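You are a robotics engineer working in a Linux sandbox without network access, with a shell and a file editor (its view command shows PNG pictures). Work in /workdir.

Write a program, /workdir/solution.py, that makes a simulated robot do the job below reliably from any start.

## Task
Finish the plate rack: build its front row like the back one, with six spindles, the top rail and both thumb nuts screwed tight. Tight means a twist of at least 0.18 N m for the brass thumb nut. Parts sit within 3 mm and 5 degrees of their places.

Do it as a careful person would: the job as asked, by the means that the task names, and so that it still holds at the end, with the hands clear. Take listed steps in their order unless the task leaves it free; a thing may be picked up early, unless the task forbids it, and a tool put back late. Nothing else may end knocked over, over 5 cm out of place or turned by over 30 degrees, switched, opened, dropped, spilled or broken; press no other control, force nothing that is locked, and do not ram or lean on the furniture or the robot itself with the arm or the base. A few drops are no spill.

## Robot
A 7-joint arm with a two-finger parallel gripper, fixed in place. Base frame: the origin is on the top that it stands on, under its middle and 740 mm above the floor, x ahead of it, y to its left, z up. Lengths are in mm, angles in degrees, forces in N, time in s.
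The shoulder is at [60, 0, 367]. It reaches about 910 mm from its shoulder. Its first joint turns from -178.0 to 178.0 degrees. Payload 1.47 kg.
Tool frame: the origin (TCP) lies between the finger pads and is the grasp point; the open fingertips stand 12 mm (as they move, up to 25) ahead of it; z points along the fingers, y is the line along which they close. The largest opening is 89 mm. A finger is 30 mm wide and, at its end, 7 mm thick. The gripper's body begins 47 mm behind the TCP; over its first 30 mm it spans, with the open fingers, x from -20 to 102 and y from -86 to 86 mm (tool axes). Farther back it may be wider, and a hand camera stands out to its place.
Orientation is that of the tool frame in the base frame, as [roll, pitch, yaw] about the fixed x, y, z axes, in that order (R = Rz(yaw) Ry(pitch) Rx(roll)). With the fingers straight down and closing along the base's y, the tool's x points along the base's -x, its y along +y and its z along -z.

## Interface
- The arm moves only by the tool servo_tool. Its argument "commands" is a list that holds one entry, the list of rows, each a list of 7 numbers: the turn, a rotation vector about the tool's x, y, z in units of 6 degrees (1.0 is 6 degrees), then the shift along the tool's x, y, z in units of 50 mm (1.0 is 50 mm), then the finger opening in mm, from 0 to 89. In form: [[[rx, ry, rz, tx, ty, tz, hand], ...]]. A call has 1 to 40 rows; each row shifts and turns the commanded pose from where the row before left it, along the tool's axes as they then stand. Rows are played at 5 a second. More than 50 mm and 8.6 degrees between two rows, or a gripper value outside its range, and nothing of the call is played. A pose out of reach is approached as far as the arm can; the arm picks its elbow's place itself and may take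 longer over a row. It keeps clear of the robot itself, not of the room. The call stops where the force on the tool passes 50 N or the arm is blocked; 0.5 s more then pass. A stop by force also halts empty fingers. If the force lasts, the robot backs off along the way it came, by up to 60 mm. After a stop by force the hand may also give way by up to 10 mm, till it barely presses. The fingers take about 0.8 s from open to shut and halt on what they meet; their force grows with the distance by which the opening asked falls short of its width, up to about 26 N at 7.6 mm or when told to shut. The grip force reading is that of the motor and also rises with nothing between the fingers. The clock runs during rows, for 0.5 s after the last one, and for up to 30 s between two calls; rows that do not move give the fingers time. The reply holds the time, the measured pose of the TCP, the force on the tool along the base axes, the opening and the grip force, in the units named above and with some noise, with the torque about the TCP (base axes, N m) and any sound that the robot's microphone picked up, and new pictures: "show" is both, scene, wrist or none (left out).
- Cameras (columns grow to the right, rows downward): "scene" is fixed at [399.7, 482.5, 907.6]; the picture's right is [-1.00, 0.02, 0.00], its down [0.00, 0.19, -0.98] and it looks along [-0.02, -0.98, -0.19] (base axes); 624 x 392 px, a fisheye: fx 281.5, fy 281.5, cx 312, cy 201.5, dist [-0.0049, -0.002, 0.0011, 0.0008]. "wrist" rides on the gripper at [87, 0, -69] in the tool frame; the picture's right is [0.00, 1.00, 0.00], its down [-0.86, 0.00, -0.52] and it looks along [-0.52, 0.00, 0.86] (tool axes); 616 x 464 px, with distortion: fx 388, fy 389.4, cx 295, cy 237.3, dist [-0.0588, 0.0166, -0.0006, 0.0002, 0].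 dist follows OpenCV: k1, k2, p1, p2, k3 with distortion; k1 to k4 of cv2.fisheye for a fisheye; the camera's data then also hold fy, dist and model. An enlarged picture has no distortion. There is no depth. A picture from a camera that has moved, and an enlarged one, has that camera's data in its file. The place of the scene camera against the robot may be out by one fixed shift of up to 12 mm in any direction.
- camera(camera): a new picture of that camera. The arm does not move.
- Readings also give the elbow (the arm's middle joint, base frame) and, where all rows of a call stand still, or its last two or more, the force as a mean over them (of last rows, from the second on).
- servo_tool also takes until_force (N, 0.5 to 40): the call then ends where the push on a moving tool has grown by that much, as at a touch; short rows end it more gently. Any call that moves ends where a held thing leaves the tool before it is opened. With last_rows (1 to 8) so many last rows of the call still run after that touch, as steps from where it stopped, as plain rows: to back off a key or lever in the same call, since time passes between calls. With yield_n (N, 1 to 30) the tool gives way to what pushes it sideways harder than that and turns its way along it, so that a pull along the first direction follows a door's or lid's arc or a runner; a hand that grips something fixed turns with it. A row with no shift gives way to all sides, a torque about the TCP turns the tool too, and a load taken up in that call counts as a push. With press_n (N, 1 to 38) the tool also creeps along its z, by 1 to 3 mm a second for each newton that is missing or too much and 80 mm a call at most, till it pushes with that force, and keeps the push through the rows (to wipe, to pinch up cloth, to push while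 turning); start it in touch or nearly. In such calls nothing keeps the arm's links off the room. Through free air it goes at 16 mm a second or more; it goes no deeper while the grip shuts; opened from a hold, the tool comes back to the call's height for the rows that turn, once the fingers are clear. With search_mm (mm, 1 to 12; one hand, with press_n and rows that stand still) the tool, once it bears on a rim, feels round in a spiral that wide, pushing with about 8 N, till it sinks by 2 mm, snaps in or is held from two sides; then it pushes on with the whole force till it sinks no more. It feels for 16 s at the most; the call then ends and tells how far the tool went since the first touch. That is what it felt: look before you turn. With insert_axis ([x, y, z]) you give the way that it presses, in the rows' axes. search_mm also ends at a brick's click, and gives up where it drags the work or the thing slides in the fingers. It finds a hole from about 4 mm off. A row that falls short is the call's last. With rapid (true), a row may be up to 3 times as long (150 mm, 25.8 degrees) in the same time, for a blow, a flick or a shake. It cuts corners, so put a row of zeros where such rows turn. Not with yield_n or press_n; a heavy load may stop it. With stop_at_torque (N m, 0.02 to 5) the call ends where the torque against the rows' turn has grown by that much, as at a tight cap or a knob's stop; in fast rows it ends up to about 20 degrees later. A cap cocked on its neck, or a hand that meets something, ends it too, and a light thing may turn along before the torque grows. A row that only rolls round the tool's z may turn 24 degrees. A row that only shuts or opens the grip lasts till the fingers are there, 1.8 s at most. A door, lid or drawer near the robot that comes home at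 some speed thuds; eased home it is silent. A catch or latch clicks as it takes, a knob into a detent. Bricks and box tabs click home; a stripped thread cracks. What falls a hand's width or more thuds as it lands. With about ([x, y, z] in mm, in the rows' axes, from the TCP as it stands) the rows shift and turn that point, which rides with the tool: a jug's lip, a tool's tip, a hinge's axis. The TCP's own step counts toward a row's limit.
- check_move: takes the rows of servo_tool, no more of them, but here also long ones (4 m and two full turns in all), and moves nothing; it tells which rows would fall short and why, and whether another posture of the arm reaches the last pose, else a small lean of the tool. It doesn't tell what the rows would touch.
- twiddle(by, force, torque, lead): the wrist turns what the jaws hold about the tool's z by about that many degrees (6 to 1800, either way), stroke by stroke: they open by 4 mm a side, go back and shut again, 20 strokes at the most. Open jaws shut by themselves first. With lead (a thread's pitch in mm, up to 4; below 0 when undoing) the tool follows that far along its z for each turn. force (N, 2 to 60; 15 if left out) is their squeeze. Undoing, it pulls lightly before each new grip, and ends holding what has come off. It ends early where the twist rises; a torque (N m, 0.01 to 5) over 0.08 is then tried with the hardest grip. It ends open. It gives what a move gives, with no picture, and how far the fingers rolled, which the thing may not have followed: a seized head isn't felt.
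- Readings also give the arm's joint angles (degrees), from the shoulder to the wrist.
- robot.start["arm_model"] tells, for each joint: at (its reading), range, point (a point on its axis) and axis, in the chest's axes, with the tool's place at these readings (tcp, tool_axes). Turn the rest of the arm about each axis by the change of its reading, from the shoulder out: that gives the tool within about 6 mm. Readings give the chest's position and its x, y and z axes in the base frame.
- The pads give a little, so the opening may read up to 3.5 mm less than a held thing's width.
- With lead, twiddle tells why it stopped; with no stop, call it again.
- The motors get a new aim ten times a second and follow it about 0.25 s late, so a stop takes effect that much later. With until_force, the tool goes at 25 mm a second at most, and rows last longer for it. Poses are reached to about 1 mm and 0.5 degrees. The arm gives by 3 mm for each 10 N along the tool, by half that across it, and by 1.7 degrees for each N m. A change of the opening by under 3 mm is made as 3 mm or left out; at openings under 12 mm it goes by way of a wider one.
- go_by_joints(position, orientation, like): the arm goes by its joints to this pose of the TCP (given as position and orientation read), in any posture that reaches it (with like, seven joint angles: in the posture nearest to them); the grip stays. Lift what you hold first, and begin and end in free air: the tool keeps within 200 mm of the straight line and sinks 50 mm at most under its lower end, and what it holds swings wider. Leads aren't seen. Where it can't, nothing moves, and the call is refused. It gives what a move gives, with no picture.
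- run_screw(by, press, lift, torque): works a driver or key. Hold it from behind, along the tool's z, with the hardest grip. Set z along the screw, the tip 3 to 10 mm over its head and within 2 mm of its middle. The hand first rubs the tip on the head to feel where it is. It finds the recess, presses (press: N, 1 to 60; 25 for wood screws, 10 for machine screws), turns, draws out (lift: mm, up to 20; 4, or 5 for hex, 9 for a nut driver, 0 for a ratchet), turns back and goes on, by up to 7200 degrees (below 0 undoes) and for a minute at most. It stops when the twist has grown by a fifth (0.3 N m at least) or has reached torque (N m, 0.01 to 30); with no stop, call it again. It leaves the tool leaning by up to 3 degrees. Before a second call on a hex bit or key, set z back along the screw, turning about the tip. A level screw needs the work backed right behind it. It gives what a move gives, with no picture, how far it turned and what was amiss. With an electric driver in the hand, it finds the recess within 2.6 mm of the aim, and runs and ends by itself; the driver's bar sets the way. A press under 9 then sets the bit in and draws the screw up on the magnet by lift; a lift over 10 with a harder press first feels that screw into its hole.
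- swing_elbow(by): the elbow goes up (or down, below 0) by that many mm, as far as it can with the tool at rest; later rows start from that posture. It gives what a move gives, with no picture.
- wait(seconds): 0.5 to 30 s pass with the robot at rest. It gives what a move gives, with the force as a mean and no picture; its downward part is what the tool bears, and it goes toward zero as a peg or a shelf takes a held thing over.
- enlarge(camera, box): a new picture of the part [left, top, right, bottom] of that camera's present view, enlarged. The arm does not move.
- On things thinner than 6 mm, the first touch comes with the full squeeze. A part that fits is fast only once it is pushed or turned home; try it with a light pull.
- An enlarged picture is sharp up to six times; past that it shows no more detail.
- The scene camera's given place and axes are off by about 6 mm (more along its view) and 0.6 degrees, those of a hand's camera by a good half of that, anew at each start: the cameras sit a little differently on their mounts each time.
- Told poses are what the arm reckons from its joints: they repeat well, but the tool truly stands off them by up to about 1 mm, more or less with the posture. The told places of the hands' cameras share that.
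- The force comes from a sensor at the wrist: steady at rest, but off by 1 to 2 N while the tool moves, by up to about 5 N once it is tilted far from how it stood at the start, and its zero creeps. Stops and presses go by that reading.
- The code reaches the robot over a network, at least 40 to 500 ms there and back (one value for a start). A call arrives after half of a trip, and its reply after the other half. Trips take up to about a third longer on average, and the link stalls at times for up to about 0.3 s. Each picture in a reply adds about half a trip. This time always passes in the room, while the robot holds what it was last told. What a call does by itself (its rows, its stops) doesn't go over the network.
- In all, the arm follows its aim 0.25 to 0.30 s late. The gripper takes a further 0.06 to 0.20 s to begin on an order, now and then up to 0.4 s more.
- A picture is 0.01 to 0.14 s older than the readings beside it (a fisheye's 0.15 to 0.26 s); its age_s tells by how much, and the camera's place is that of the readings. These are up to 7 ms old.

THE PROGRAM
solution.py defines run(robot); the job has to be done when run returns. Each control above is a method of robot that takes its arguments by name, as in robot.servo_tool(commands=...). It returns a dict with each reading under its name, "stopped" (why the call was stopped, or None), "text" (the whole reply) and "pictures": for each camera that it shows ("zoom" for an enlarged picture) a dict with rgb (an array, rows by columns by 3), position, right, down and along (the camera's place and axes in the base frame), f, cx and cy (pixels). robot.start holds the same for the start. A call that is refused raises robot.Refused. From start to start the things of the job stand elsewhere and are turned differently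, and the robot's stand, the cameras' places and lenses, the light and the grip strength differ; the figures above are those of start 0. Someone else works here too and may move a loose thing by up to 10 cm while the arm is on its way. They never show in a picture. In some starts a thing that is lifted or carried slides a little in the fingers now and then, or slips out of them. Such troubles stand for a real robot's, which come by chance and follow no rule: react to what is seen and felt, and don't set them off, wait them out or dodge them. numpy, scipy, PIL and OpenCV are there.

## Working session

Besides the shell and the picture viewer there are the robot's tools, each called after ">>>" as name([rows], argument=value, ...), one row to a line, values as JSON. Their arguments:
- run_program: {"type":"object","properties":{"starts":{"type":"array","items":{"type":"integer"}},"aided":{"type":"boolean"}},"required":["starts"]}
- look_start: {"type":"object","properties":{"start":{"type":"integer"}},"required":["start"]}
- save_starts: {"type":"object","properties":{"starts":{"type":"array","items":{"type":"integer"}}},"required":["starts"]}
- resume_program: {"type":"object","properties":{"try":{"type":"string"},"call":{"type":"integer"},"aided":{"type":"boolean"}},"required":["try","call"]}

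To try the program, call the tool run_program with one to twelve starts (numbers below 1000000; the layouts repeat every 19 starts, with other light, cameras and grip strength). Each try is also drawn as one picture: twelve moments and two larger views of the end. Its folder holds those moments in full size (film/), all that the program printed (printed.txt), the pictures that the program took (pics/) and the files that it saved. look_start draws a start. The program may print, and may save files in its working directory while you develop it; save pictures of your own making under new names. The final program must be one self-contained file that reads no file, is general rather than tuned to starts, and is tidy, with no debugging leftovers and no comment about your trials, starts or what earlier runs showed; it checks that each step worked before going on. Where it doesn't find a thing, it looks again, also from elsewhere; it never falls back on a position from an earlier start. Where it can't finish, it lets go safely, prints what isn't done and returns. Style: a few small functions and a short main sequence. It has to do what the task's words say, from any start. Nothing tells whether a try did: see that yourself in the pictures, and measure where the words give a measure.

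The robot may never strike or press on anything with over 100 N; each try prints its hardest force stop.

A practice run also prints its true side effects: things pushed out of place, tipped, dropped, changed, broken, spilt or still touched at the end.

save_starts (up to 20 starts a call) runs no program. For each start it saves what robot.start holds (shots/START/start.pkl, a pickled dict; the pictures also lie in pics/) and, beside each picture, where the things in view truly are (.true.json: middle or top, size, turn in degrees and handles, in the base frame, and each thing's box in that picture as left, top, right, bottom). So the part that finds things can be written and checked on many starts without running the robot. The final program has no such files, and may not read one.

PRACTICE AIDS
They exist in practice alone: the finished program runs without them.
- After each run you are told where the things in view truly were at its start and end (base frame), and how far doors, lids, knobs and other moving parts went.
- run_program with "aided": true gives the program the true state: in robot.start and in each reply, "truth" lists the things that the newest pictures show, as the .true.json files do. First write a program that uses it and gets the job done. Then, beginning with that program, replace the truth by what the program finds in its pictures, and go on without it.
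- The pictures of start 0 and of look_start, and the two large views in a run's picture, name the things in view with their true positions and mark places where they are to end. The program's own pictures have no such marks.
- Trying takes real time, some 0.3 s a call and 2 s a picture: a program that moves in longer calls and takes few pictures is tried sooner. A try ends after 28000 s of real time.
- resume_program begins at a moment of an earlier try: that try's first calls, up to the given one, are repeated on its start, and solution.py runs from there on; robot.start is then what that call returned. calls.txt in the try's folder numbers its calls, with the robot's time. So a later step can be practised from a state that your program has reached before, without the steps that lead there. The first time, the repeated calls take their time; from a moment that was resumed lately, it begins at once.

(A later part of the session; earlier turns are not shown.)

```bash
cd /workdir; cat src/e_plan.py
```

```text
# ---------------------------------------------------------------- what is in the way

def box(frame, size):
    """The middle and the half size of a box that stands on a frame."""
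    return frame @ pose(UP * size[2] / 2), np.array(size) / 2


class Kit:
    """What is known of the kit. Fitted parts are in the rack's frame, all else in the base frame.

    loose parts are ready to be taken, fallen ones are not, and suspect is where one may have gone.
    tried are the grasps of the present step, and surveyed is where the rack stood when the board was measured."""

    def __init__(self, rack):
        self.rack = self.board = self.surveyed = self.suspect = rack
        self.holders, self.loose, self.fallen, self.tried = [], [], [], []
        self.retries, self.wound = 0, 0.0
        self.fitted = [(Spindle, pose((x, BACK, HOLE_FLOOR))) for x in ROW]
        self.fitted += [(Rail, pose((0, BACK, RAIL_TOP - RAIL_HEIGHT)))]
        self.fitted += [(Nut, pose((x, BACK, RAIL_TOP))) for x in (-POST, POST)]

    def parts(self, kind):
        return [T for k, T in self.loose if k is kind]

    def known(self, kind):
        return self.parts(kind) + [self.rack @ T for k, T in self.fitted if k is kind]

    def lacks(self, kind):
        return len(self.known(kind)) < 2 * kind.count

    def forget(self, part):
        self.loose = [(kind, T) for kind, T in self.loose if T is not part]

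    def boxes(self):
        rack = [((0, 0, 0), (340, 170, BASE_TOP))]
        rack += [((x, y, 0), size) for x in (-POST, POST) for y in (FRONT, BACK)
                 for size in ((22, 22, RAIL_TOP - RAIL_HEIGHT), (6, 6, STUD_TIP))]
        board = [((0, 0, TABLE - 99), (3000, 3000, 99)), ((0, -35, TABLE), (600, 320, -TABLE))]
        board += [((x, -35, 0), (8, 320, 12)) for x in (-297, 297)]
        board += [((x, -155, 0), (10, 48, RAIL_REST)) for x in (-84, 84)]
        return ([box(self.rack @ pose(place), size) for place, size in rack]
                + [box(self.board @ pose(place), size) for place, size in board]
                + [box(self.rack @ T, kind.size) for kind, T in self.fitted]
                + [box(T, kind.size) for kind, T in self.loose + self.fallen + [(Holder, T) for T in self.holders]])


def hand_balls(opening):
    """The hand as balls: x, y, z, radius, and the room that each should have."""
    profile = ((12.5, 3.5, 21.7, 3.5), (12.5, 3.5, 14, 3.5), (7, 11, 10.5, 3), (9.5, 6.5, 2, 6.5),
               (9.5, 6.5, -10, 6.5), (9, 9, -22, 7), (6, 17, -35, 10))
    fingers = [(share * x, side * (opening / 2 + y), z, r, 3)
               for x, y, z, r in profile for side in (-1, 1) for share in (-1, -0.3, 0.3, 1)]
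    body = ([(0, side * (opening / 2 + y), z, 14) for side in (-1, 1) for y in (12, 37) for z in (-50, -68, -85)]
            + [(0, y, z, 32) for y in (-22, 22) for z in (-77, -100, -130)]
            + [(x, 0, z, 21) for x in (50, 87) for z in (-78, -92)]
            + [(-42, 0, z, 18) for z in (-95, -120)] + [(0, 0, z, 48) for z in (-170, -210, -247)])
    return np.array(fingers + [(*ball, 20) for ball in body])


def crowding(centres, radii, room, boxes):
    """A cost for each set of balls: 0 with room to spare, 10 where one touches a box."""
    worst = 0.0
    for middle, half in boxes:
        outside = np.maximum(abs((centres - middle[:3, 3]) @ middle[:3, :3]) - half, 0)
        gaps = np.sqrt(dot(outside, outside))[..., 0] - radii
        worst = np.maximum(worst, np.max(1 - gaps / room, -1))
    return 10 * worst ** 4


def is_inside(point, margin, boxes):
    return bool(crowding(point[None], 0, margin, boxes) > 0)


def touches(kit, kind, parts, reach):
    """Whether a part's core comes within reach of the kit or the table at any of these poses."""
    core = np.outer(np.linspace(-0.5, 0.5, 40), np.subtract(kind.size, min(kind.size)))
    return crowding(in_world(middle_of(kind, parts), core), 0, reach, kit.boxes()).max() > 0


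# ---------------------------------------------------------------- choosing poses

def posture(tools):
    """The wrist, the elbow and the last three joint angles at tool poses, with the elbow up."""
    fingers = tools[..., :3, 2]
    hub = tools[..., :3, 3] - HAND_LENGTH * fingers
    forearm = ahead = unit((tools[..., :3, 3] - SHOULDER) * (1, 1, 0))
    for _ in range(5):
        wrist = hub - WRIST_OFFSET * unit(forearm - fingers * dot(forearm, fingers))
        reach = wrist - SHOULDER
        out, span = unit(reach * (1, 1, 0)) * np.sign(dot(reach, ahead)), np.sqrt(dot(reach, reach))
        corner = np.arccos(np.clip((FOREARM ** 2 + span ** 2 - UPPER_ARM ** 2) / (2 * FOREARM * span), -1, 1))
        slope = np.arctan2(reach[..., 2:], dot(reach, out)) - corner
        direct, forearm = (out * np.cos(a) + UP * np.sin(a) for a in (slope, slope - np.radians(FOREARM_KINK)))
    hinge = unit(np.cross(forearm, fingers))
    angles = (angle_about(forearm, np.cross(UP, out), hinge), angle_about(hinge, forearm, fingers),
              angle_about(fingers, hinge, -tools[..., :3, 1]))
    return wrist, wrist - FOREARM * direct, angles


def stretch(tools):
    """The wrist's distance from the shoulder, and how much of that is towards the TCP."""
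    reach = posture(tools)[0] - SHOULDER
    return np.linalg.norm(reach, axis=-1), dot(reach, unit((tools[..., :3, 3] - SHOULDER) * (1, 1, 0)))[..., 0]


def within_reach(tool):
    """The pose, shifted towards the robot or away from it as far as the arm's reach asks."""
    for _ in range(5):
        span, ahead = stretch(tool)
        shift = max(np.clip(span, 200, FULL_SPAN) - span, 40 - ahead)
        tool = pose(shift * unit((tool[:3, 3] - SHOULDER) * (1, 1, 0))) @ tool
    return tool


def strain(tools):
    """A cost that grows near the limits of the arm."""
    (span, ahead), (roll, bend, twist) = stretch(tools), posture(tools)[2]
    limits = [(span - 605) / 25, (230 - span) / 45, (50 - ahead) / 25, (35 - bend) / 18, (bend - 145) / 18,
              (abs(roll) - 110) / 30, (abs(twist) - 110) / 30]
    return np.sum(np.maximum(limits, 0) ** 4, 0) + 0.2 * (twist / 100) ** 2


def awkwardness(tools, kit, opening):
    """The strain, and a cost for an arm that comes near the kit or low down beside the board."""
    wrist, elbow, _ = posture(tools)
    balls = np.vstack([hand_balls(opening), [(0, 0, 0, 50, 20)] * 8])
    centres = in_world(tools, balls[:, :3])
    centres[..., -8:, :] = np.linspace(wrist, elbow, 8, axis=-2)
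    local = apply(inverse(kit.board), centres)
    beyond = np.linalg.norm(np.maximum(abs(local[..., :2] - (0, -35)) - (300, 160), 0), axis=-1) + balls[:, 3] / 2
    exposed = np.max(np.minimum(beyond, 200 - local[..., 2] + balls[:, 3]), -1)
    plinth = crowding(centres, balls[:, 3], 25, [box(pose(PLINTH[0]), PLINTH[1])]) / 2
    repeats = sum(np.max(abs(centres - apply(T, balls[:, :3]))[..., :-8, :], (-1, -2)) < 30 for T in kit.tried)
    return (strain(tools) + crowding(centres, *balls[:, 3:].T, kit.boxes()) + plinth + 12 * repeats
            + (np.maximum(exposed, 0) / 90) ** 4)


def viewpoint(arm, target, away, twist=0.0, slant=0.0):
    """An easy tool pose from which the camera looks down at a point, about slant off the vertical."""
    options = []
    for extra in range(-32, 33, 8):
        tool = pointing_down((0, 0, 0), bearing(target) - twist, CAMERA_TILT + slant + extra)
        camera = tool @ arm.mount
        wanted = pose(target - away * camera[:3, 2] - camera[:3, 3]) @ tool
        tool = within_reach(wanted)
        options.append((strain(tool) + (extra / 24) ** 2 + (distance(tool, wanted) / 60) ** 2, tool))
    return min(options, key=lambda option: option[0])[1]


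def turned(T, turns):
    return np.array([T @ upright((0, 0, 0), turn) for turn in turns])


def grasps_on(kind, part):
    return turned(part, kind.symmetry)[:, None] @ kind.grips


def overhead(kit, tool):
    """A pose behind the tool, high enough to pass over the kit."""
    return within_reach(backed(tool, min(tool[2, 3] - kit.rack[2, 3] - CLEAR, 0) / tool[2, 2]))


def column(kit, tool, extra=0.0):
    """Poses above a tool pose, up to where the hand, and what hangs below it, clears the kit.

    They lead straight up or, if the hand would catch on that way, back along it."""
    top, balls = kit.rack[2, 3] + CLEAR + 60 * (1 + tool[2, 2]) + extra, hand_balls(33)
    for slant in (tool[:3, 2] * (1, 1, 0) / min(tool[2, 2], -0.7) * share for share in (0, 1)):
        way = [within_reach(pose(UP * height + slant * max(height - 25, 0)) @ tool)
               for height in np.linspace(0, max(top - tool[2, 3], 0), 9)[1:]]
        if crowding(in_world(np.array(way), balls[:, :3]), *balls[:, 3:].T, kit.boxes()).max() < 9:
            break
    return way[1::2]


def hand_crowding(arm, kit, goals):
    """The crowding of the hand at each step of the way through these poses."""
    balls = hand_balls(arm.opening)
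    return crowding(in_world(np.array(arm.path(goals, 10)), balls[:, :3]), *balls[:, 3:].T, kit.boxes())


def passable(arm, kit, goals, margin=0):
    """Whether the hand clears the kit on its way through these poses, and the robot's body by a margin."""
    inwards = unit((PLINTH[0] - goals[-1][:3, 3]) * (1, 1, 0))
    return (hand_crowding(arm, kit, goals).max() < 9
            and all(arm.can_reach([pose(shift * inwards) @ T for T in goals]) for shift in {0, margin}))


def way_up(arm, kit):
    """Poses that take the hand clear of the kit: straight up, or else back along itself."""
    ways = [column(kit, arm.aim)]
    if arm.aim[2, 2] < -0.5:
        ways += [[T, overhead(kit, T)] for T in (raised(arm.aim, height) for height in (60, 25, 0))]
    return min(ways, key=lambda way: max(hand_crowding(arm, kit, way).sum(), 5) + 20 * (not arm.can_reach(way)))


def choose_grasp(arm, kit, kind, part, goal):
    """The reachable grasp with the most room and a clear sight of the part that suits its goal, or None."""
    arm.grip(kind.opening)
    grips, grasps = np.array(kind.grips), grasps_on(kind, part)
    hovers = raised(grasps, kind.hover)
    later = awkwardness(raised(turned(goal, kind.put_turns)[:, None] @ grips, 20), kit, kind.opening).min(0)
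    sight = np.linspace((hovers @ arm.mount)[..., :3, 3], apply(part, UP * kind.size[2]), 16, axis=-2)
    skew = 3 * (1 + grips[:, 2, 2]) + 8 * abs(grips[:, 2, 1]) + (grips[:, 0, 3] / 40) ** 2
    tips = grips[:, 2, 3] + FINGERTIP * grips[:, 2, 2]
    shallow = (tips - tips.min()) / 12 * (kind is Rail)
    closing = np.maximum(awkwardness(grasps, kit, kind.opening), awkwardness(grasps, kit, kind.size[1]))
    cost = (closing + awkwardness(hovers, kit, kind.opening) + later + skew
            + crowding(sight[..., :-2, :], 0, 10, kit.boxes()) / 3 + shallow).ravel()
    best = np.argsort(cost)[:min(120, np.sum(cost < 25))]
    for _, k, margin in sorted((cost[k] - 1.5 * margin, k, margin) for k in best for margin in (4, 0)):
        grasp, hover = grasps.reshape(-1, 4, 4)[k], hovers.reshape(-1, 4, 4)[k]
        if passable(arm, kit, [overhead(kit, hover), hover, grasp], margin):
            log('option', kind.name, np.sum(cost < cost[k]), round(cost[k], 2), 'margin', margin, 'r', radius(grasp[:3, 3]).round(), 'lean', np.degrees(np.arcsin(grasp[2, 0])).round(), 'roll', np.degrees(np.arcsin(grasp[2, 1])).round(), 'at', apply(inverse(part), apply(grasp, UP * FINGERTIP)).round(), 'span', stretch(grasp)[0].round(), np.round(posture(grasp)[2]))
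            return grasp
    return None


def stand_off(kit, kind, goal):
    """Where a held part waits while it is measured: above its goal, or aside towards the rack's middle."""
    return goal @ pose(np.multiply(kind.stand_off, (1, np.sign(goal[:3, 1] @ kit.rack[:3, 1]), 1)))


def choose_put(arm, kit, goal):
    """The held part's goal, turned so that the hand has the most room there."""
    kind, goals = arm.load, turned(goal, arm.load.put_turns)
    tools = arm.bringing(np.array([[T, stand_off(kit, kind, T)] for T in goals]))
    swing = abs(posture(tools[:, 0])[2][2] - arm.reading["joint angles"][6])
    return goals[np.argmin(awkwardness(tools, kit, kind.size[1]).sum(1) + swing / 500)]


def spindle_route(arm, kit, end):
    """Tool poses that carry an upright spindle to a pose: round the posts if the way is free, else over them."""
    start, held = arm.aim, arm.held
    x0, x1 = ((inverse(kit.rack) @ T @ held)[0, 3] for T in (start, end))
    balls = np.array([(*apply(held, UP * z), 6, 8) for z in np.linspace(6, SPINDLE_LENGTH - 6, 14)])

    def passing(x, y):
        return pose((apply(kit.rack, (x, y, 0)) - (end @ held)[:3, 3]) * (1, 1, 0)) @ end

    for lane in (0, FRONT - 48):
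        goals = [passing(np.clip(x0, -195, 195), lane), passing(x1, lane), end]
        tools = np.array(arm.path(goals, 8))
        if max(crowding(in_world(tools, balls[:, :3]), 6, 8, kit.boxes()) + awkwardness(tools, kit, 12)) < 6:
            return goals
    rise = [kit.rack[2, 3] + RAIL_TOP + NUT_HEIGHT + 14 - (T @ held)[2, 3] for T in (start, end)]
    log('HIGH ROUTE')
    return [raised(start, rise[0]), within_reach(raised(end, rise[1])), raised(end, rise[1] / 2), end]


def pinches(kind, part):
    """Ways to pinch a fallen part: its frames, the tool's poses, and how slight each hold is."""
    middle, ways = middle_of(kind, part), []
    for end in (1, -1) if kind is Spindle else (1,):
        base = middle if kind is Rail else along(middle[:3, 3], end * middle[:3, 2])
        frames = turned(base @ pose(-UP * kind.size[2] / 2), kind.symmetry)
        frames = frames[abs(frames[:, 2, 1]) < 0.75]
        for frame, (waist, cost), lean, skew in product(frames, kind.waists, range(-60, 61, 15), kind.rolls):
            roll = elevation(frame[:3, 1]) + skew
            tool = pointing_down(apply(frame, waist), heading(frame[:3, 1]) - 90, lean, roll)
            ways += [(frame, tool @ pose((side, 0, depth - FINGERTIP)),
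                      (6 / depth) ** 2 + (side / 14) ** 2 + (roll / 25) ** 2 + abs(skew) / 10 + cost)
                     for side in (-10, 0, 10) for depth in (3, 4.5, 6, 8, 11, 15)]
    return [np.array(values) for values in zip(*ways)]


def nut_rests(kit, part):
    """Where a fallen nut may be set down: the place of its knurl, its tilt there, and a cost.

    It is righted by stages: onto its edge over the hole of a holder, then aslant or upright on the mat.
    One that lies in a tight place may first have to go onto a holder much as it lies."""
    tilt_now, tops = 90 - elevation(part[:3, 2]), [raised(T, HOLDER_TOP) for T in kit.holders]
    on_edge = [(raised(T, 12), tilt, (tilt - 90) / 8) for T in tops for tilt in (90, 100, 110)]
    if tilt_now > 115:
        stages = on_edge
        detours = [(raised(T, NUT_HEIGHT - KNURL + (180 - tilt) / 5), tilt, (180 - tilt) / 8 + room_at(kit, T, 45))
                   for T in tops for tilt in (180, 165)]
    else:
        mat = [kit.board @ pose((x, -150, 0)) for x in (-250, -200, -140, 140, 200, 250)]
        stages = [(raised(T, KNURL + min(tilt / 10, 2.5)), tilt, tilt / 7 + room_at(kit, T, 12))
                  for T in mat if all(distance(T, other) > 40 for other in kit.parts(Nut))
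                  for tilt in (0, 15, 27, 50, 60) if tilt <= max(tilt_now - 20, 15)]
        detours = on_edge
    if any(distance(raised(T, NUT_HEIGHT), part) < 20 for T in tops):
        return stages
    return stages + [(T, tilt, cost + 14) for T, tilt, cost in detours]


def spindle_rests(kit, part):
    """Where a fallen spindle may be set down, and a cost: in a free holder or, to get at it better, flat on the mat."""
    flat = [kit.board @ pose((x, -113, 6), (0, side * 90, 0)) @ pose(-UP * SPINDLE_LENGTH / 2)
            for x in (-200, 200) for side in (-1, 1)]
    return ([(T, 0.0) for T in kit.holders if all(distance(T, other) > 20 for other in kit.parts(Spindle))]
            + [(T, 14.0) for T in flat if not touches(kit, Spindle, T, 5)
               and distance(middle_of(Spindle, T), middle_of(Spindle, part)) > 60])


def room_at(kit, place, lean):
    """How awkward it is at best to pinch a nut at a place with the hand leaning that much."""
    tools = turned(raised(place, 20), Nut.symmetry)[:, None] @ [pinch(0, 2, side * lean) for side in (-1, 1)]
    return awkwardness(tools, kit, Nut.opening).min()


def resting_places(kit, kind, part):
    """Poses in which to set a fallen part down, and a cost for each. The rail goes on its supports."""
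    if kind is Spindle:
        options = [(T, np.eye(4), cost) for T, cost in spindle_rests(kit, part)]
    elif kind is Rail:
        options = [(kit.board @ pose((0, -155, RAIL_REST + abs(tilt) / 4)), pose(turn=(tilt, 0, 0)), abs(tilt) / 8)
                   for tilt in (0, 15, -15)]
    else:
        options = [(T, pose(turn=(0, side * tilt, 0)) @ pose(-UP * KNURL), cost)
                   for T, tilt, cost in nut_rests(kit, part) for side in ((1, -1) if tilt % 180 else (1,))]
    return (np.concatenate([turned(T, kind.symmetry) @ tilted for T, tilted, _ in options]),
            np.repeat([cost for *_, cost in options], len(kind.symmetry)))


def transfer(kit, kind, start, end):
    """Tool poses that take a held part up from one pose, turn it in free air and bring it down over another."""
    if kind is Rail:
        return [raised(start, 30), raised(end, 30)]
    return column(kit, start, 0.8 * kind.size[2]) + column(kit, end, 0.8 * kind.size[2])[::-1]


def comes_through(kit, kind, held, goals):
    """Whether a part that is held so, once off its supports, passes these tool poses without catching on the kit."""
    tools = np.array([T for a, b in zip(goals, goals[1:]) for T in route(a, b, 6)][3:])
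    return not touches(kit, kind, tools @ held, 4)


def regrasps(kit, kind, part, opening):
    """Ways to regrasp a fallen part, easiest first: a cost, its frame, a grasp, a resting place, the tool there."""
    (frames, grasps, slight), (rests, rest_costs) = pinches(kind, part), resting_places(kit, kind, part)
    costs = slight + awkwardness(grasps, kit, opening)
    limit = np.clip(costs.min() + 5, 14, 22)
    easy, options = np.argsort(costs)[:np.sum(costs < limit)], []
    easy = easy[::len(easy) // 400 + 1]
    for k in easy:
        puts = rests @ inverse(between_pads(inverse(grasps[k]) @ frames[k], kind))
        able = np.flatnonzero((puts[:, 2, 2] < 0.05) & (strain(puts) < 10))
        stride = len(able) * len(easy) // 50000 + 1
        able = able[k % stride::stride]
        efforts = zip(costs[k] + awkwardness(puts[able], kit, opening), able)
        best = sorted((effort + rest_costs[j], j) for effort, j in efforts if effort < limit + 5)[:3]
        options += [(cost, frames[k], grasps[k], rests[j], puts[j]) for cost, j in best]
    log('regrasp options', len(easy), len(options))
    return sorted(options, key=lambda option: option[0])


def choose_regrasp(arm, kit, kind, part):
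    """For a fallen part: its frame, poses from a grasp on it to where the hand can rise, and where to leave it.

    If the hand can nowhere rise straight up with it, it may first step aside."""
    options = regrasps(kit, kind, part, arm.opening)
    steps = [apply(upright(UP * height, heading(part[:3, 2]) + turn), (length, 0, 0))
             for length, height in ((60, 20), (60, 35), (130, 35)) for turn in range(0, 360, 45)]
    tries = [*product(options[:200], [UP * 20]), *product(options[::len(options) // 30 + 1], steps)]
    for (_, frame, grasp, rest, put), step in tries:
        lead = [grasp, raised(grasp, step[2]), pose(step) @ grasp]
        down, way = (lead + column(kit, lead[-1]))[::-1], lead + transfer(kit, kind, lead[-1], put)
        if (comes_through(kit, kind, inverse(put) @ rest, way)
                and passable(arm, kit, [*down, *way[1:], put]) and passable(arm, kit, down, 2)):
            log('regrasp', round(_, 1), 'step', (inverse(kit.rack)[:3, :3] @ step).round(), 'leans', [round(float(np.degrees(np.arctan2(T[2, 0], -T[2, 2])))) for T in (grasp, put)], 'roll', np.degrees(np.arcsin(grasp[2, 1])).round(), 'tip at', apply(inverse(frame), apply(grasp, UP * FINGERTIP)), 'rest', apply(inverse(kit.rack), rest[:3, 3]), round(90 - elevation(rest[:3, 2])), np.round(posture(grasp)[2]), np.round(posture(put)[2]))
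            return frame, lead, rest
    raise Trouble(f"the fallen {kind.name} is out of reach")
```

```bash
cd /workdir; cat src/f_steps.py src/g_handling.py
```

```text
# ---------------------------------------------------------------- looking round

def look_from(arm, tool):
    arm.move(tool)
    arm.level_elbow()
    return arm.look()


def survey(arm, centre, away=380):
    """Three views of the surroundings of a point."""
    around = upright(centre, bearing(centre))
    return [look_from(arm, viewpoint(arm, apply(around, (x, y, 0)), away)) for x, y in ((-70, 0), (40, -85), (40, 85))]


def scan_for_rack(arm):
    arm.move(within_reach(raised(arm.aim, max(0, 500 - arm.aim[2, 3]))))
    start = np.clip(bearing(arm.aim[:3, 3]), -40, 40)
    for angle in start + np.array([0, -45, 45, -90, 90, 120, -120, 20, -20]):
        target = polar(480, angle, 60)
        for _ in range(3):
            rack, score = spot_rack(look_from(arm, viewpoint(arm, target, 560)))
            if score >= 10:
                return rack
            if score < 5 or not 200 < radius(rack[:3, 3]) < 800:
                break
            target = np.append(rack[:2, 3], 60)
    raise Trouble("the rack was not found")


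def locate_rack(arm):
    """Finds the rack, and calibrates the camera on it from five sides and from over both its ends.

    The marks are first told apart in each view by itself, and then by all views together."""
    for away in (340, 400, 290):
        rack = scan_for_rack(arm)
        views = [look_from(arm, viewpoint(arm, apply(rack, (0, -15, 100)), away, *side))
                 for side in ((-100, 0), (-90, -20), (0, 0), (90, -20), (100, 0))]
        sightings = [sighting(view, seen) for view in views for seen, score in [spot_rack(view)] if score >= 5]
        if sum(len(marks) >= 6 for _, marks, _ in sightings) < 3:
            continue
        correction, rack, _ = calibrate(sightings, arm.correction, rack, 30)
        views += survey(arm, apply(rack, (-170, -20, 60))) + survey(arm, apply(rack, (170, -20, 60)))
        for view in views:
            view.pose = view.told @ correction
        sightings = [sighting(view, rack) for view in views]
        correction, rack, misfit = calibrate(sightings, arm.correction, rack, 30)
        log('calib', [len(s[1]) for s in sightings], round(misfit, 2), correction[:3, 3], turn_of(correction))
        if misfit < 0.6 and sum(len(marks) >= 6 for _, marks, _ in sightings) >= 4:
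            arm.correction = correction
            return Kit(rack)
    raise Trouble("the rack was not seen clearly")


def recheck_rack(arm, kit):
    """Measures the rack's place again and, if it has been shifted, that of the board as well."""
    arm.opening = 89
    for twist in (0, -60, 60):
        view = look_from(arm, viewpoint(arm, apply(kit.rack, (0, 20, RAIL_TOP)), 300, twist))
        seen, score = spot_rack(view)
        for rack in [kit.rack] + ([seen] if score >= 5 else []):
            if rack[:3, 0] @ kit.rack[:3, 0] < 0:
                rack = rack @ upright((0, 2 * BACK, 0), 180)
            marks = sighting(view, raised(rack, kit.rack[2, 3] - rack[2, 3]))
            log('recheck marks', len(marks[1]))
            if len(marks[1]) >= 5:
                _, rack, misfit = calibrate([marks], arm.correction, kit.rack, 0.001)
                log('recheck', len(marks[1]), round(misfit, 2), (inverse(kit.rack) @ rack)[:3, 3], turn_of(inverse(kit.rack) @ rack))
                if misfit < 0.8:
                    kit.rack = rack
                    if any(distance(rack @ inverse(kit.surveyed) @ T, T) > 5 for T in kit.holders):
                        follow_board(arm, kit)
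                    return
    raise Trouble("the rack was not found again")


def is_empty(views, mouth, size):
    """Whether any of the views shows a dark hole of radius size at a point."""
    return any(find_disc(view, mouth, size, -1, 3) is not None for view in views)


def survey_end(arm, kit, side):
    """A frame beside one end of the rack, views of it, and the holders that they show."""
    middle = kit.rack @ pose((side * 220, -40, 0))
    views = survey(arm, apply(middle, UP * 60))
    found = [T for T in find_level(views, middle, Holder) if np.all(abs((inverse(middle) @ T)[:2, 3]) < (65, 150))]
    return middle, views, found[:3]


def take_stock(arm, kit):
    """Finds the holders, the spindles in them, the rail and the nuts."""
    holders, loose, all_views = [], [], []
    for side in (-1, 1):
        middle, views, found = survey_end(arm, kit, side)
        holders += found
        loose += [(Spindle, T.copy()) for T in found if not is_empty(views, apply(T, UP * HOLDER_TOP), 7)]
        loose += [(Nut, T) for T in find_level(views, middle, Nut)[:1]]
        all_views += views
    loose += [(Rail, T) for T in find_level(all_views, kit.rack @ pose((0, -100, RAIL_REST)), Rail)[:1]]
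    log('stock', len(holders), [(k.name[:3], *apply(inverse(kit.rack), T[:3, 3]).round().tolist()) for k, T in loose])
    if len(holders) < 6:
        raise Trouble("the spindles' holders were not found")
    left, right = np.reshape([T[:3, 3] for T in holders], (2, 3, 3)).mean(1)
    kit.board = upright((*(left + right)[:2] / 2, kit.rack[2, 3]), heading(right - left)) @ pose((0, 5, 0))
    kit.holders, kit.loose, kit.surveyed = holders, loose, kit.rack


def follow_board(arm, kit):
    """Tells by the holders how far the board has moved, and with it the loose parts."""
    carried, kit.surveyed = kit.rack @ inverse(kit.surveyed), kit.rack
    seen = [T for side in (-1, 1) for T in survey_end(arm, kit, side)[2]]
    pairs = [(a[:3, 3], b[:3, 3]) for a in kit.holders for b in seen if distance(carried @ a, b) < 30]
    if len(pairs) < 3:
        raise Trouble("the spindles' holders were not found")
    old, new = np.swapaxes(pairs, 0, 1)
    turn = np.angle(np.vdot((old - old.mean(0)) @ (1, 1j, 0), new @ (1, 1j, 0)), deg=True)
    moved = upright(new.mean(0), turn) @ pose(-old.mean(0))
    log('BOARD', len(pairs), (inverse(kit.board) @ moved @ kit.board)[:3, 3], round(turn, 2), np.abs(apply(moved, old) - new).max().round(1))
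    kit.board, kit.holders = moved @ kit.board, [moved @ T for T in kit.holders]
    kit.loose = [(kind, moved @ T) for kind, T in kit.loose]
# ---------------------------------------------------------------- taking and placing

SHIFTS, FINE_SHIFTS = ([pose(p) for p in grid(*[np.arange(-9, 9.1, step)] * 2).reshape(-1, 3)] for step in (1.5, 0.3))
PROBES = [(0, 0), (0, 0), (1.2, 0), (-1.2, 0), (0, 0), (0, 1), (0, -1), (2.4, 0), (-2.4, 0), (0, 0), (4, 0), (-4, 0)]


def rise(arm, kit):
    arm.move(*way_up(arm, kit))


def between_pads(held, kind):
    """The pose that a part takes as the pads centre it and square it up."""
    pinched = np.array([0, 0, kind.size[2] - 9])
    squared = pose(apply(held, pinched) * (1, 0, 1), np.degrees(np.cross(held[:3, 1], (0, np.sign(held[1, 1]), 0))))
    return squared @ pose(-held[:3, 3]) @ held @ pose(-pinched)


def close_on(arm, kit, kind, part, grasp, extra=0.0):
    """Comes straight down to a grasp, or up to extra beyond it until the fingertips touch, and grips."""
    arm.place(raised(grasp, min(kind.hover - 15, arm.aim[2, 3] - grasp[2, 3])))
    if arm.feel_down(arm.tool[2, 3] - grasp[2, 3] + extra, 5 if extra else 8, 2 if extra else 5):
        log('touched', arm.tool[2, 3] - grasp[2, 3])
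        if arm.tool[2, 3] > grasp[2, 3] + 3:
            raise Trouble(f"the hand did not get down to the {kind.name}")
        arm.move(raised(arm.aim, 0.5))
    arm.grip(0)
    if abs(arm.reading["opening"] - kind.size[1]) > 3.5:
        raise Trouble(f"the fingers missed the {kind.name}")
    arm.load, arm.origin, arm.slid = kind, part, False
    arm.held = between_pads(inverse(arm.tool) @ part, kind)


def hover_over(arm, kit, kind, part, goal):
    """Brings the open hand over a part; returns the grasp that it then stands over."""
    grasp = choose_grasp(arm, kit, kind, part, goal)
    if grasp is None:
        raise Trouble(f"the {kind.name} is out of reach")
    kit.tried.append(grasp)
    arm.move(overhead(kit, raised(grasp, kind.hover)))
    arm.level_elbow()
    arm.creep(raised(grasp, kind.hover))
    return grasp


def take(arm, kit, kind, part, goal):
    """Measures a loose part from close by and grips it."""
    kit.forget(part)
    kit.suspect = part
    grasp = hover_over(arm, kit, kind, part, goal)
    part = part @ upright((0, 0, 0), angle_about(part[:3, 2], part[:3, 1], -grasp[:3, 1]))
    shape = Spindle.above_base if kind is Spindle else kind.outline
    seen, support = refit([arm.look()], shape, part, part @ SHIFTS, (2, 2, 0.02, 0.2, 0.05, 1))
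    log('hover', kind.name, round(support, 2), (inverse(part) @ seen)[:3, 3])
    if support < 0.35:
        raise Trouble(f"the {kind.name} is not where it was")
    close_on(arm, kit, kind, seen, seen @ inverse(part) @ grasp)


def see_gap(arm):
    return arm.zoom(apply(arm.tool, (3, 0, 0)), 75)


def see_length(arm):
    return arm.zoom(apply(arm.tool, UP * 115), 180)


def watch_spindle(arm):
    """A view of the finger gap; the held spindle is measured anew if it seems to have slid."""
    gap, before = see_gap(arm), arm.part
    changed = np.corrcoef(top_pattern(gap, before), arm.pattern)[0, 1] < 0.55
    slid = follow_top(gap, before) if changed else before
    if slid is not before:
        views = [gap, see_length(arm)]
        fits = [fit_outline(views, Spindle.outline, T, IN_HAND, 1.2) for T in (before, slid)]
        fits += [follow_tip(views, slid)]
        best = np.argmax([share + bonus for (_, share), bonus in zip(fits, (0.07, 0.05, 0))])
        log('SLID', best, (inverse(before) @ slid)[:3, 3], np.round([f[1] * 100 for f in fits]), (inverse(before) @ fits[best][0])[:3, 3], truth_off(Spindle, fits[best][0]))
        if best:
            arm.held, arm.slid = inverse(arm.tool) @ fits[best][0], True
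    arm.pattern = top_pattern(gap, arm.part)
    return gap


def feel_spindle(arm, kit):
    """Touches the base with the held spindle to learn how far it stands out, and looks for both its ends."""
    surface = kit.rack[2, 3] + BASE_TOP
    if arm.feel_down(arm.tool[2, 3] - surface - SPINDLE_LENGTH + 26, 4, 1.3):
        log('felt', round(surface - arm.part[2, 3], 1))
        arm.held = inverse(arm.tool) @ raised(arm.part, surface - arm.part[2, 3])
    arm.lift(surface + 14)
    views, moves = [see_gap(arm), see_length(arm)], slides(np.arange(-16, 16, 0.4), [0], [0])
    guess = arm.part @ moves[np.argmax(top_support(views[0], arm.part, moves))]
    fits = [fit_outline(views, Spindle.outline, arm.part, IN_HAND, 1.2)]
    fits += [follow_tip(views, T) for T in (guess, arm.part)]
    seen = max(fits, key=lambda fit: fit[1])[0]
    log('felt spindle', np.round([f[1] * 100 for f in fits]), (inverse(arm.part) @ guess)[0, 3].round(1), (inverse(arm.part) @ seen)[:3, 3], truth_off(Spindle, seen))
    arm.held, arm.pattern, arm.slid = inverse(arm.tool) @ seen, top_pattern(views[0], seen), False


def measure_spindle(arm, kit, doubtful):
    """Measures the held spindle; by touch as well if it has slid, is in doubt or is not seen clearly."""
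    gap = watch_spindle(arm)
    views = [gap, arm.zoom(arm.part[:3, 3], 70)]
    seen, share = fit_outline(views, Spindle.outline, arm.part, IN_HAND, 2.0)
    log('held spindle', round(share, 2), end_support(views[1], seen[None], 0), (inverse(arm.part) @ seen)[:3, 3], truth_off(Spindle, seen))
    if doubtful or arm.slid or share < 0.5 or end_support(views[1], seen[None], 0) < 0.12:
        return feel_spindle(arm, kit)
    arm.held, arm.pattern = inverse(arm.tool) @ seen, top_pattern(gap, seen)


def measure_held(arm, kit, doubtful):
    """Measures the part in the fingers. Its height there is taken as about known unless it has slid."""
    kind, guess = arm.load, arm.part
    if kind is Spindle:
        return measure_spindle(arm, kit, doubtful)
    views = [arm.zoom(apply(guess, UP * 10), 75) if kind is Nut else arm.look()]
    seen, share = refit(views, kind.outline, guess, arm.tool @ kind.slides @ arm.held, IN_HAND)
    if distance(seen, guess) < 3:
        freedom = np.multiply(IN_HAND, (1, 1, 0.5 if kind is Nut else 0.02, 1, 1, 1))
        seen, share = fit_outline(views, kind.outline, guess, freedom)
    log('held', kind.name, round(share, 2), (inverse(guess) @ seen)[:3, 3], turn_of(inverse(guess) @ seen), truth_off(kind, seen))
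    if share > 0.45:
        arm.held = inverse(arm.tool) @ seen


def measure_socket(arm, goal):
    """The goal, moved to where the camera shows its hole or stud."""
    if arm.load is Rail:
        return goal
    view, shape, places = arm.zoom(apply(goal, UP * arm.load.sink), 50), arm.load.socket, goal @ FINE_SHIFTS
    support = edge_support(view, places, shape(apply(inverse(goal), view.eye)), 0.3)
    seen, share = fit_outline([view], shape, places[np.argmax(support)], (3, 3, 0.01, 0.01, 0.01, 0.01), 1.0)
    log('socket', round(share, 2), (inverse(goal) @ seen)[:3, 3])
    return seen if share > 0.5 else goal


def lower_into(arm, goal, sink, slack=3.5):
    """Lowers the held part straight onto its goal; tells whether it went all the way."""
    arm.place(arm.bringing(raised(goal, sink + 4)), arm.held[:3, 3])
    short = sink + 4
    for force in arm.load.pushes:
        met = arm.feel_down(short + 1 + force, force, 1.3)
        short = arm.part[2, 3] - goal[2, 3]
        log('lowered', arm.load.name, met, round(short, 1), arm.reading['ft_force'])
        if not slack - 0.5 < short < sink - force / 3:
            break
    return met and -3.5 < short < slack


def confirm(arm, kind, goal):
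    """Backs off from a part that it has let go, and checks that it sits in its place."""
    arm.move(*[within_reach(raised(arm.aim, share * kind.hover)) for share in (0.5, 1)])
    top = UP * kind.size[2]
    view = arm.look() if kind is Rail else arm.zoom(apply(goal, top), 60)
    seen, share = refit([view], kind.outline, goal, goal @ SHIFTS, (2, 2, 0.3, 0.2, 0.2, 1))
    log('confirm', kind.name, round(share, 2), apply(seen, top) - apply(goal, top), truth_off(kind, seen))
    if share < 0.35 or np.linalg.norm(apply(seen, top) - apply(goal, top)) > 3.5:
        raise Trouble(f"the {kind.name} does not sit in its place")
    return seen


def seat(arm, kit, goal):
    """Brings the held part into its place from a pose nearby, feeling round it if it meets a rim."""
    kind = arm.load
    for attempt, probe in enumerate(PROBES):
        before = arm.held
        measure_held(arm, kit, attempt % 3 == 1)
        if distance(before, arm.held) < 5:
            socket = measure_socket(arm, goal)
            if lower_into(arm, socket @ pose((*probe, 0)), kind.sink, kind.slack):
                arm.release()
                return confirm(arm, kind, socket)
        waiting = stand_off(kit, kind, goal)
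        arm.lift(waiting[2, 3])
        arm.move(arm.bringing(waiting), step=12)
    raise Trouble(f"the {kind.name} does not go into its place")


def carry_spindle(arm, kit, place):
    """Carries a spindle to its hole, watching it on the way; returns its goal there."""
    arm.pattern = top_pattern(see_gap(arm), arm.part)
    for _ in range(8):
        goal = choose_put(arm, kit, place)
        waiting = stand_off(kit, Spindle, goal)
        arm.lift(waiting[2, 3])
        way, held = arm.path(spindle_route(arm, kit, arm.bringing(waiting)), 12), arm.held
        while way:
            watch_spindle(arm)
            if distance(held, arm.held) > 5:
                break
            count = 1 + sum(distance(T @ held, arm.aim @ held) < 35 for T in way[:12])
            arm.move(*way[:count], step=15)
            way = way[count:]
        else:
            return goal
    raise Trouble("the spindle keeps sliding")
```

```bash
cd /workdir; cat src/h_recovery.py src/i_job.py; cat runs/082_start284/log.txt; cat runs/082_start284/printed.txt
```

```text
# ---------------------------------------------------------------- getting a lost part back

def ring(arm, kit, point, size=None):
    """Views of a point from up to four sides: whole pictures, or enlarged ones that are size mm wide."""
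    arm.opening, views = 89, []
    for side in ((0, 15), (-90, -25), (0, -25), (90, -25)):
        tool = overhead(kit, viewpoint(arm, point, 340 if size else 400, *side))
        if arm.can_reach([tool]):
            arm.move(tool)
            arm.level_elbow()
            views.append(arm.zoom(point, size) if size else arm.look())
    return views


def search(arm, kit, kind):
    """Looks for a part that is not accounted for: where it was last, all over the kit, and wider on each retry."""
    passed, fits = [middle_of(kind, T) for T in kit.known(kind)], [(None, 0.0)]
    places = grid((-220, 220, 0), (-50, -230, 110)).reshape(-1, 3) * (1 + 0.15 * max(kit.retries - 1, 0))
    for place in [kit.suspect] + [kit.board @ pose(place) for place in places]:
        frame = upright((*place[:2, 3], kit.rack[2, 3]), 0)
        views = ring(arm, kit, apply(frame, UP * 40))
        guesses = spot_fallen(views, frame, kind, kit.boxes()) if len(views) > 1 else []
        if kind is Spindle and views:
            guesses[:0] = [middle_of(kind, T) for T in kit.holders if find_standing(views, T) is not None]
        log('search', kind.name, apply(inverse(kit.rack), frame[:3, 3]).round(), len(views), [apply(inverse(kit.rack), g[:3, 3]).round().tolist() for g in guesses[:4]])
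        for _ in range(2):
            guesses = [T for T in guesses if all(distance(T, other) > 20 for other in passed)]
            views = ring(arm, kit, guesses[0][:3, 3], max(kind.size) + 70) if guesses else []
            if len(views) > 1:
                part, score = fit_fallen(views, kind, guesses[0], kit.boxes())
                passed.append(guesses[0])
                score -= 0.1 * (not touches(kit, kind, part, min(kind.size) / 2 + 7))
                log('  supported', touches(kit, kind, part, min(kind.size) / 2 + 7))
                fits += [(part, score)] * (not is_inside(middle_of(kind, part)[:3, 3], 2, kit.boxes()))
                if fits[-1][1] > 0.46:
                    return part
    part, score = max(fits, key=lambda fit: fit[1])
    if score < 0.41:
        raise Trouble(f"the {kind.name} was not found")
    return part


def set_down(arm, kit, rest):
    """Carries the held part over the kit to a resting place, feels it in and lets go."""
    kind, kit.suspect = arm.load, rest
    arm.move(*transfer(kit, kind, arm.aim, arm.bringing(rest)), step=20)
    seated = any(lower_into(arm, rest @ pose((*probe, 0)), HOLDER_TOP) for probe in PROBES[1:])
    arm.release()
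    rise(arm, kit)
    if seated and elevation(rest[:3, 2]) > 89:
        kit.loose.append((kind, rest))


def set_right(arm, kit, kind, part):
    """Picks a fallen part up and sets it down more upright."""
    arm.grip(kind.size[1] + {Rail: 4, Nut: 8, Spindle: 11}[kind])
    frame, (grasp, *lead), rest = choose_regrasp(arm, kit, kind, part)
    top, *way = (lead + column(kit, lead[-1]))[::-1]
    kit.tried.append(grasp)
    arm.move(top)
    arm.creep(*way)
    close_on(arm, kit, kind, frame, grasp, 1.5)
    if arm.feel_down(-8, 6, 2):
        arm.release()
        raise Trouble(f"the {kind.name} does not come free")
    arm.creep(*lead)
    set_down(arm, kit, rest)


def recover(arm, kit, kind, goal):
    """Finds a missing part and, if need be, regrasps it until it can be taken to its goal."""
    for _ in range(7):
        kit.fallen = [entry for entry in kit.fallen if entry[0] is not kind]
        part = kit.suspect = search(arm, kit, kind)
        stands = elevation(part[:3, 2]) > (55 if kind is Rail else 82)
        if stands and choose_grasp(arm, kit, kind, part, goal) is not None:
            return part
        try:
            set_right(arm, kit, kind, part)
        except Trouble:
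            kit.fallen.append((kind, part))
            raise
        if not kit.lacks(kind):
            return kit.parts(kind)[-1]
    raise Trouble(f"the {kind.name} does not stay upright")


def let_go(arm, kit):
    """Frees the hand after a trouble: what it holds goes back to where it came from."""
    if arm.opening == 0:
        kit.suspect = arm.tool
    try:
        if arm.load:
            set_down(arm, kit, arm.origin)
    except Trouble as trouble:
        print(f"While putting a part back, {trouble}.")
    if arm.opening == 0:
        arm.release()
    rise(arm, kit)


# ---------------------------------------------------------------- the job

def next_part(arm, kit, kind, goal, near):
    """The part to take next: a missing one if there is any, else the loose one nearest to a pose."""
    if kit.lacks(kind) and (kit.retries < 2 or not kit.parts(kind)):
        return recover(arm, kit, kind, goal)
    return min(kit.parts(kind), key=lambda T: distance(T, near))


def fit_spindle(arm, kit, x):
    """Sets a spindle into a hole, unless an earlier attempt has left one standing in it."""
    place = pose((x, FRONT, HOLE_FLOOR))
    goal, mouth = kit.rack @ place, apply(kit.rack, (x, FRONT, BASE_TOP - 0.5))
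    views = ring(arm, kit, apply(goal, UP * 90), 240) if kit.retries else []
    filled = views and not is_empty(views, mouth, 6)
    if not filled or find_standing(views, goal) is None:
        log('HOLE', 'filled' if filled else 'free')
        near = kit.rack @ pose((np.sign(x) * 500, -10, 0))
        part = recover(arm, kit, Spindle, goal) if filled else next_part(arm, kit, Spindle, goal, near)
        take(arm, kit, Spindle, part, goal)
        seat(arm, kit, carry_spindle(arm, kit, goal))
    kit.fitted.append((Spindle, place))


def right_spindles(arm, kit):
    """Checks that the new spindles stand upright enough for the rail, and rights one that does not."""
    recheck_rack(arm, kit)
    views = ring(arm, kit, apply(kit.rack, (0, FRONT, 100)))
    for goal in (kit.rack @ pose((x, FRONT, HOLE_FLOOR)) for x in ROW):
        spindle = find_standing(views, goal)
        if spindle is not None and elevation(spindle[:3, 2]) < 89.1:
            grasp = hover_over(arm, kit, Spindle, goal, goal)
            close_on(arm, kit, Spindle, spindle, spindle @ inverse(goal) @ grasp)
            arm.move(grasp)
            arm.release()
            raise Trouble("a spindle leaned in its hole")


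def put_on_top(arm, kit, kind, place):
    """Takes the rail or a nut up and over the rack and seats it."""
    recheck_rack(arm, kit)
    goal = kit.rack @ place
    take(arm, kit, kind, next_part(arm, kit, kind, goal, goal), goal)
    goal = choose_put(arm, kit, goal)
    arm.lift(arm.part[2, 3] + kind.hover)
    arm.move(overhead(kit, arm.aim), arm.bringing(stand_off(kit, kind, goal)), step=25)
    seen = seat(arm, kit, goal)
    kit.fitted.append((kind, pose(apply(inverse(kit.rack), seen[:3, 3]))))


def screw_down(arm, kit):
    """Screws the nut that was put on last down until it is tight, and then gives it a firm last twist."""
    nut, travel = kit.rack @ kit.fitted[-1][1], STUD_TIP - NUT_LEAD_IN - RAIL_TOP
    tools = turned(pointing_down(apply(nut, UP * (FINGERTIP + 4)), 0), Nut.symmetry)
    tool = tools[np.argmin(awkwardness(raised(tools, 4), kit, Nut.opening) + (posture(tools)[2][2] / 60) ** 2)]
    arm.opening = Nut.opening
    arm.move(raised(tool, 34))
    for _ in range(6):
        arm.place(raised(tool, -min(kit.wound, travel)))
        tight, rolled = arm.screw(1800, TIGHT_TORQUE)
        kit.wound += rolled / 360 * THREAD_PITCH
        if tight:
            break
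    else:
        raise Trouble("the thumb nut does not get tight")
    if kit.wound < 0.8 * travel:
        raise Trouble("the thumb nut jams before it is down")
    arm.place(raised(tool, -travel))
    arm.screw(240, FINAL_TORQUE)
    kit.wound = 0.0


def persist(arm, kit, step, *details):
    """Does a step; after a trouble it frees the hand, finds the rack again and tries anew."""
    kit.tried = []
    for kit.retries in range(ATTEMPTS):
        try:
            if kit.retries:
                let_go(arm, kit)
                recheck_rack(arm, kit)
            return step(arm, kit, *details)
        except (Trouble, ValueError, arm.robot.Refused) as trouble:
            print(f"Trouble: {trouble}.")
            log('TROUBLE', trouble, apply(inverse(kit.rack), arm.tool[:3, 3]).round(), odd_things())
    let_go(arm, kit)
    raise Trouble(f"{ATTEMPTS} attempts failed")


def run(robot):
    steps = [("finding the parts", take_stock)]
    steps += [(f"spindle {k + 1}", fit_spindle, ROW[k]) for k in (2, 1, 0, 3, 4, 5)]
    steps += [("checking the spindles", right_spindles)]
    steps += [("the top rail", put_on_top, Rail, pose((0, FRONT, RAIL_TOP - RAIL_HEIGHT)))]
    for side, x in (("first", -POST), ("second", POST)):
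        steps += [(f"putting on the {side} nut", put_on_top, Nut, pose((x, FRONT, STUD_TIP - NUT_LEAD_IN))),
                  (f"tightening the {side} nut", screw_down)]
    steps += [("the last look at the rack", recheck_rack)]
    arm = Arm(robot)
    try:
        kit = locate_rack(arm)
        while steps:
            persist(arm, kit, *steps[0][1:])
            persist(arm, kit, rise)
            steps.pop(0)
        print("The front row is built and both thumb nuts are tight.")
    except (Trouble, ValueError, robot.Refused) as trouble:
        print(f"Stopped, because {trouble}. Not done: {', '.join(step[0] for step in steps)}.")
[20 35s]   ! servo_tool ['play', 'play', 'move']  {'out of reach, approached as far as the arm can': "row 1 (row 1: the arm would meet the robot's body; short by 1.0 mm and 3.0 degrees)"} [330.6, 152.5, 355.0] 88.8 [174.4, 60.8, -150.7, 158.8, 35.2, 59.2, -24.5]
Stopped, because the arm was stopped: out of reach, approached as far as the arm can. Not done: finding the parts, spindle 3, spindle 2, spindle 1, spindle 4, spindle 5, spindle 6, checking the spindles, the top rail, putting on the first nut, tightening the first nut, putting on the second nut, tightening the second nut, the last look at the rack.
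end 20 34.9
```

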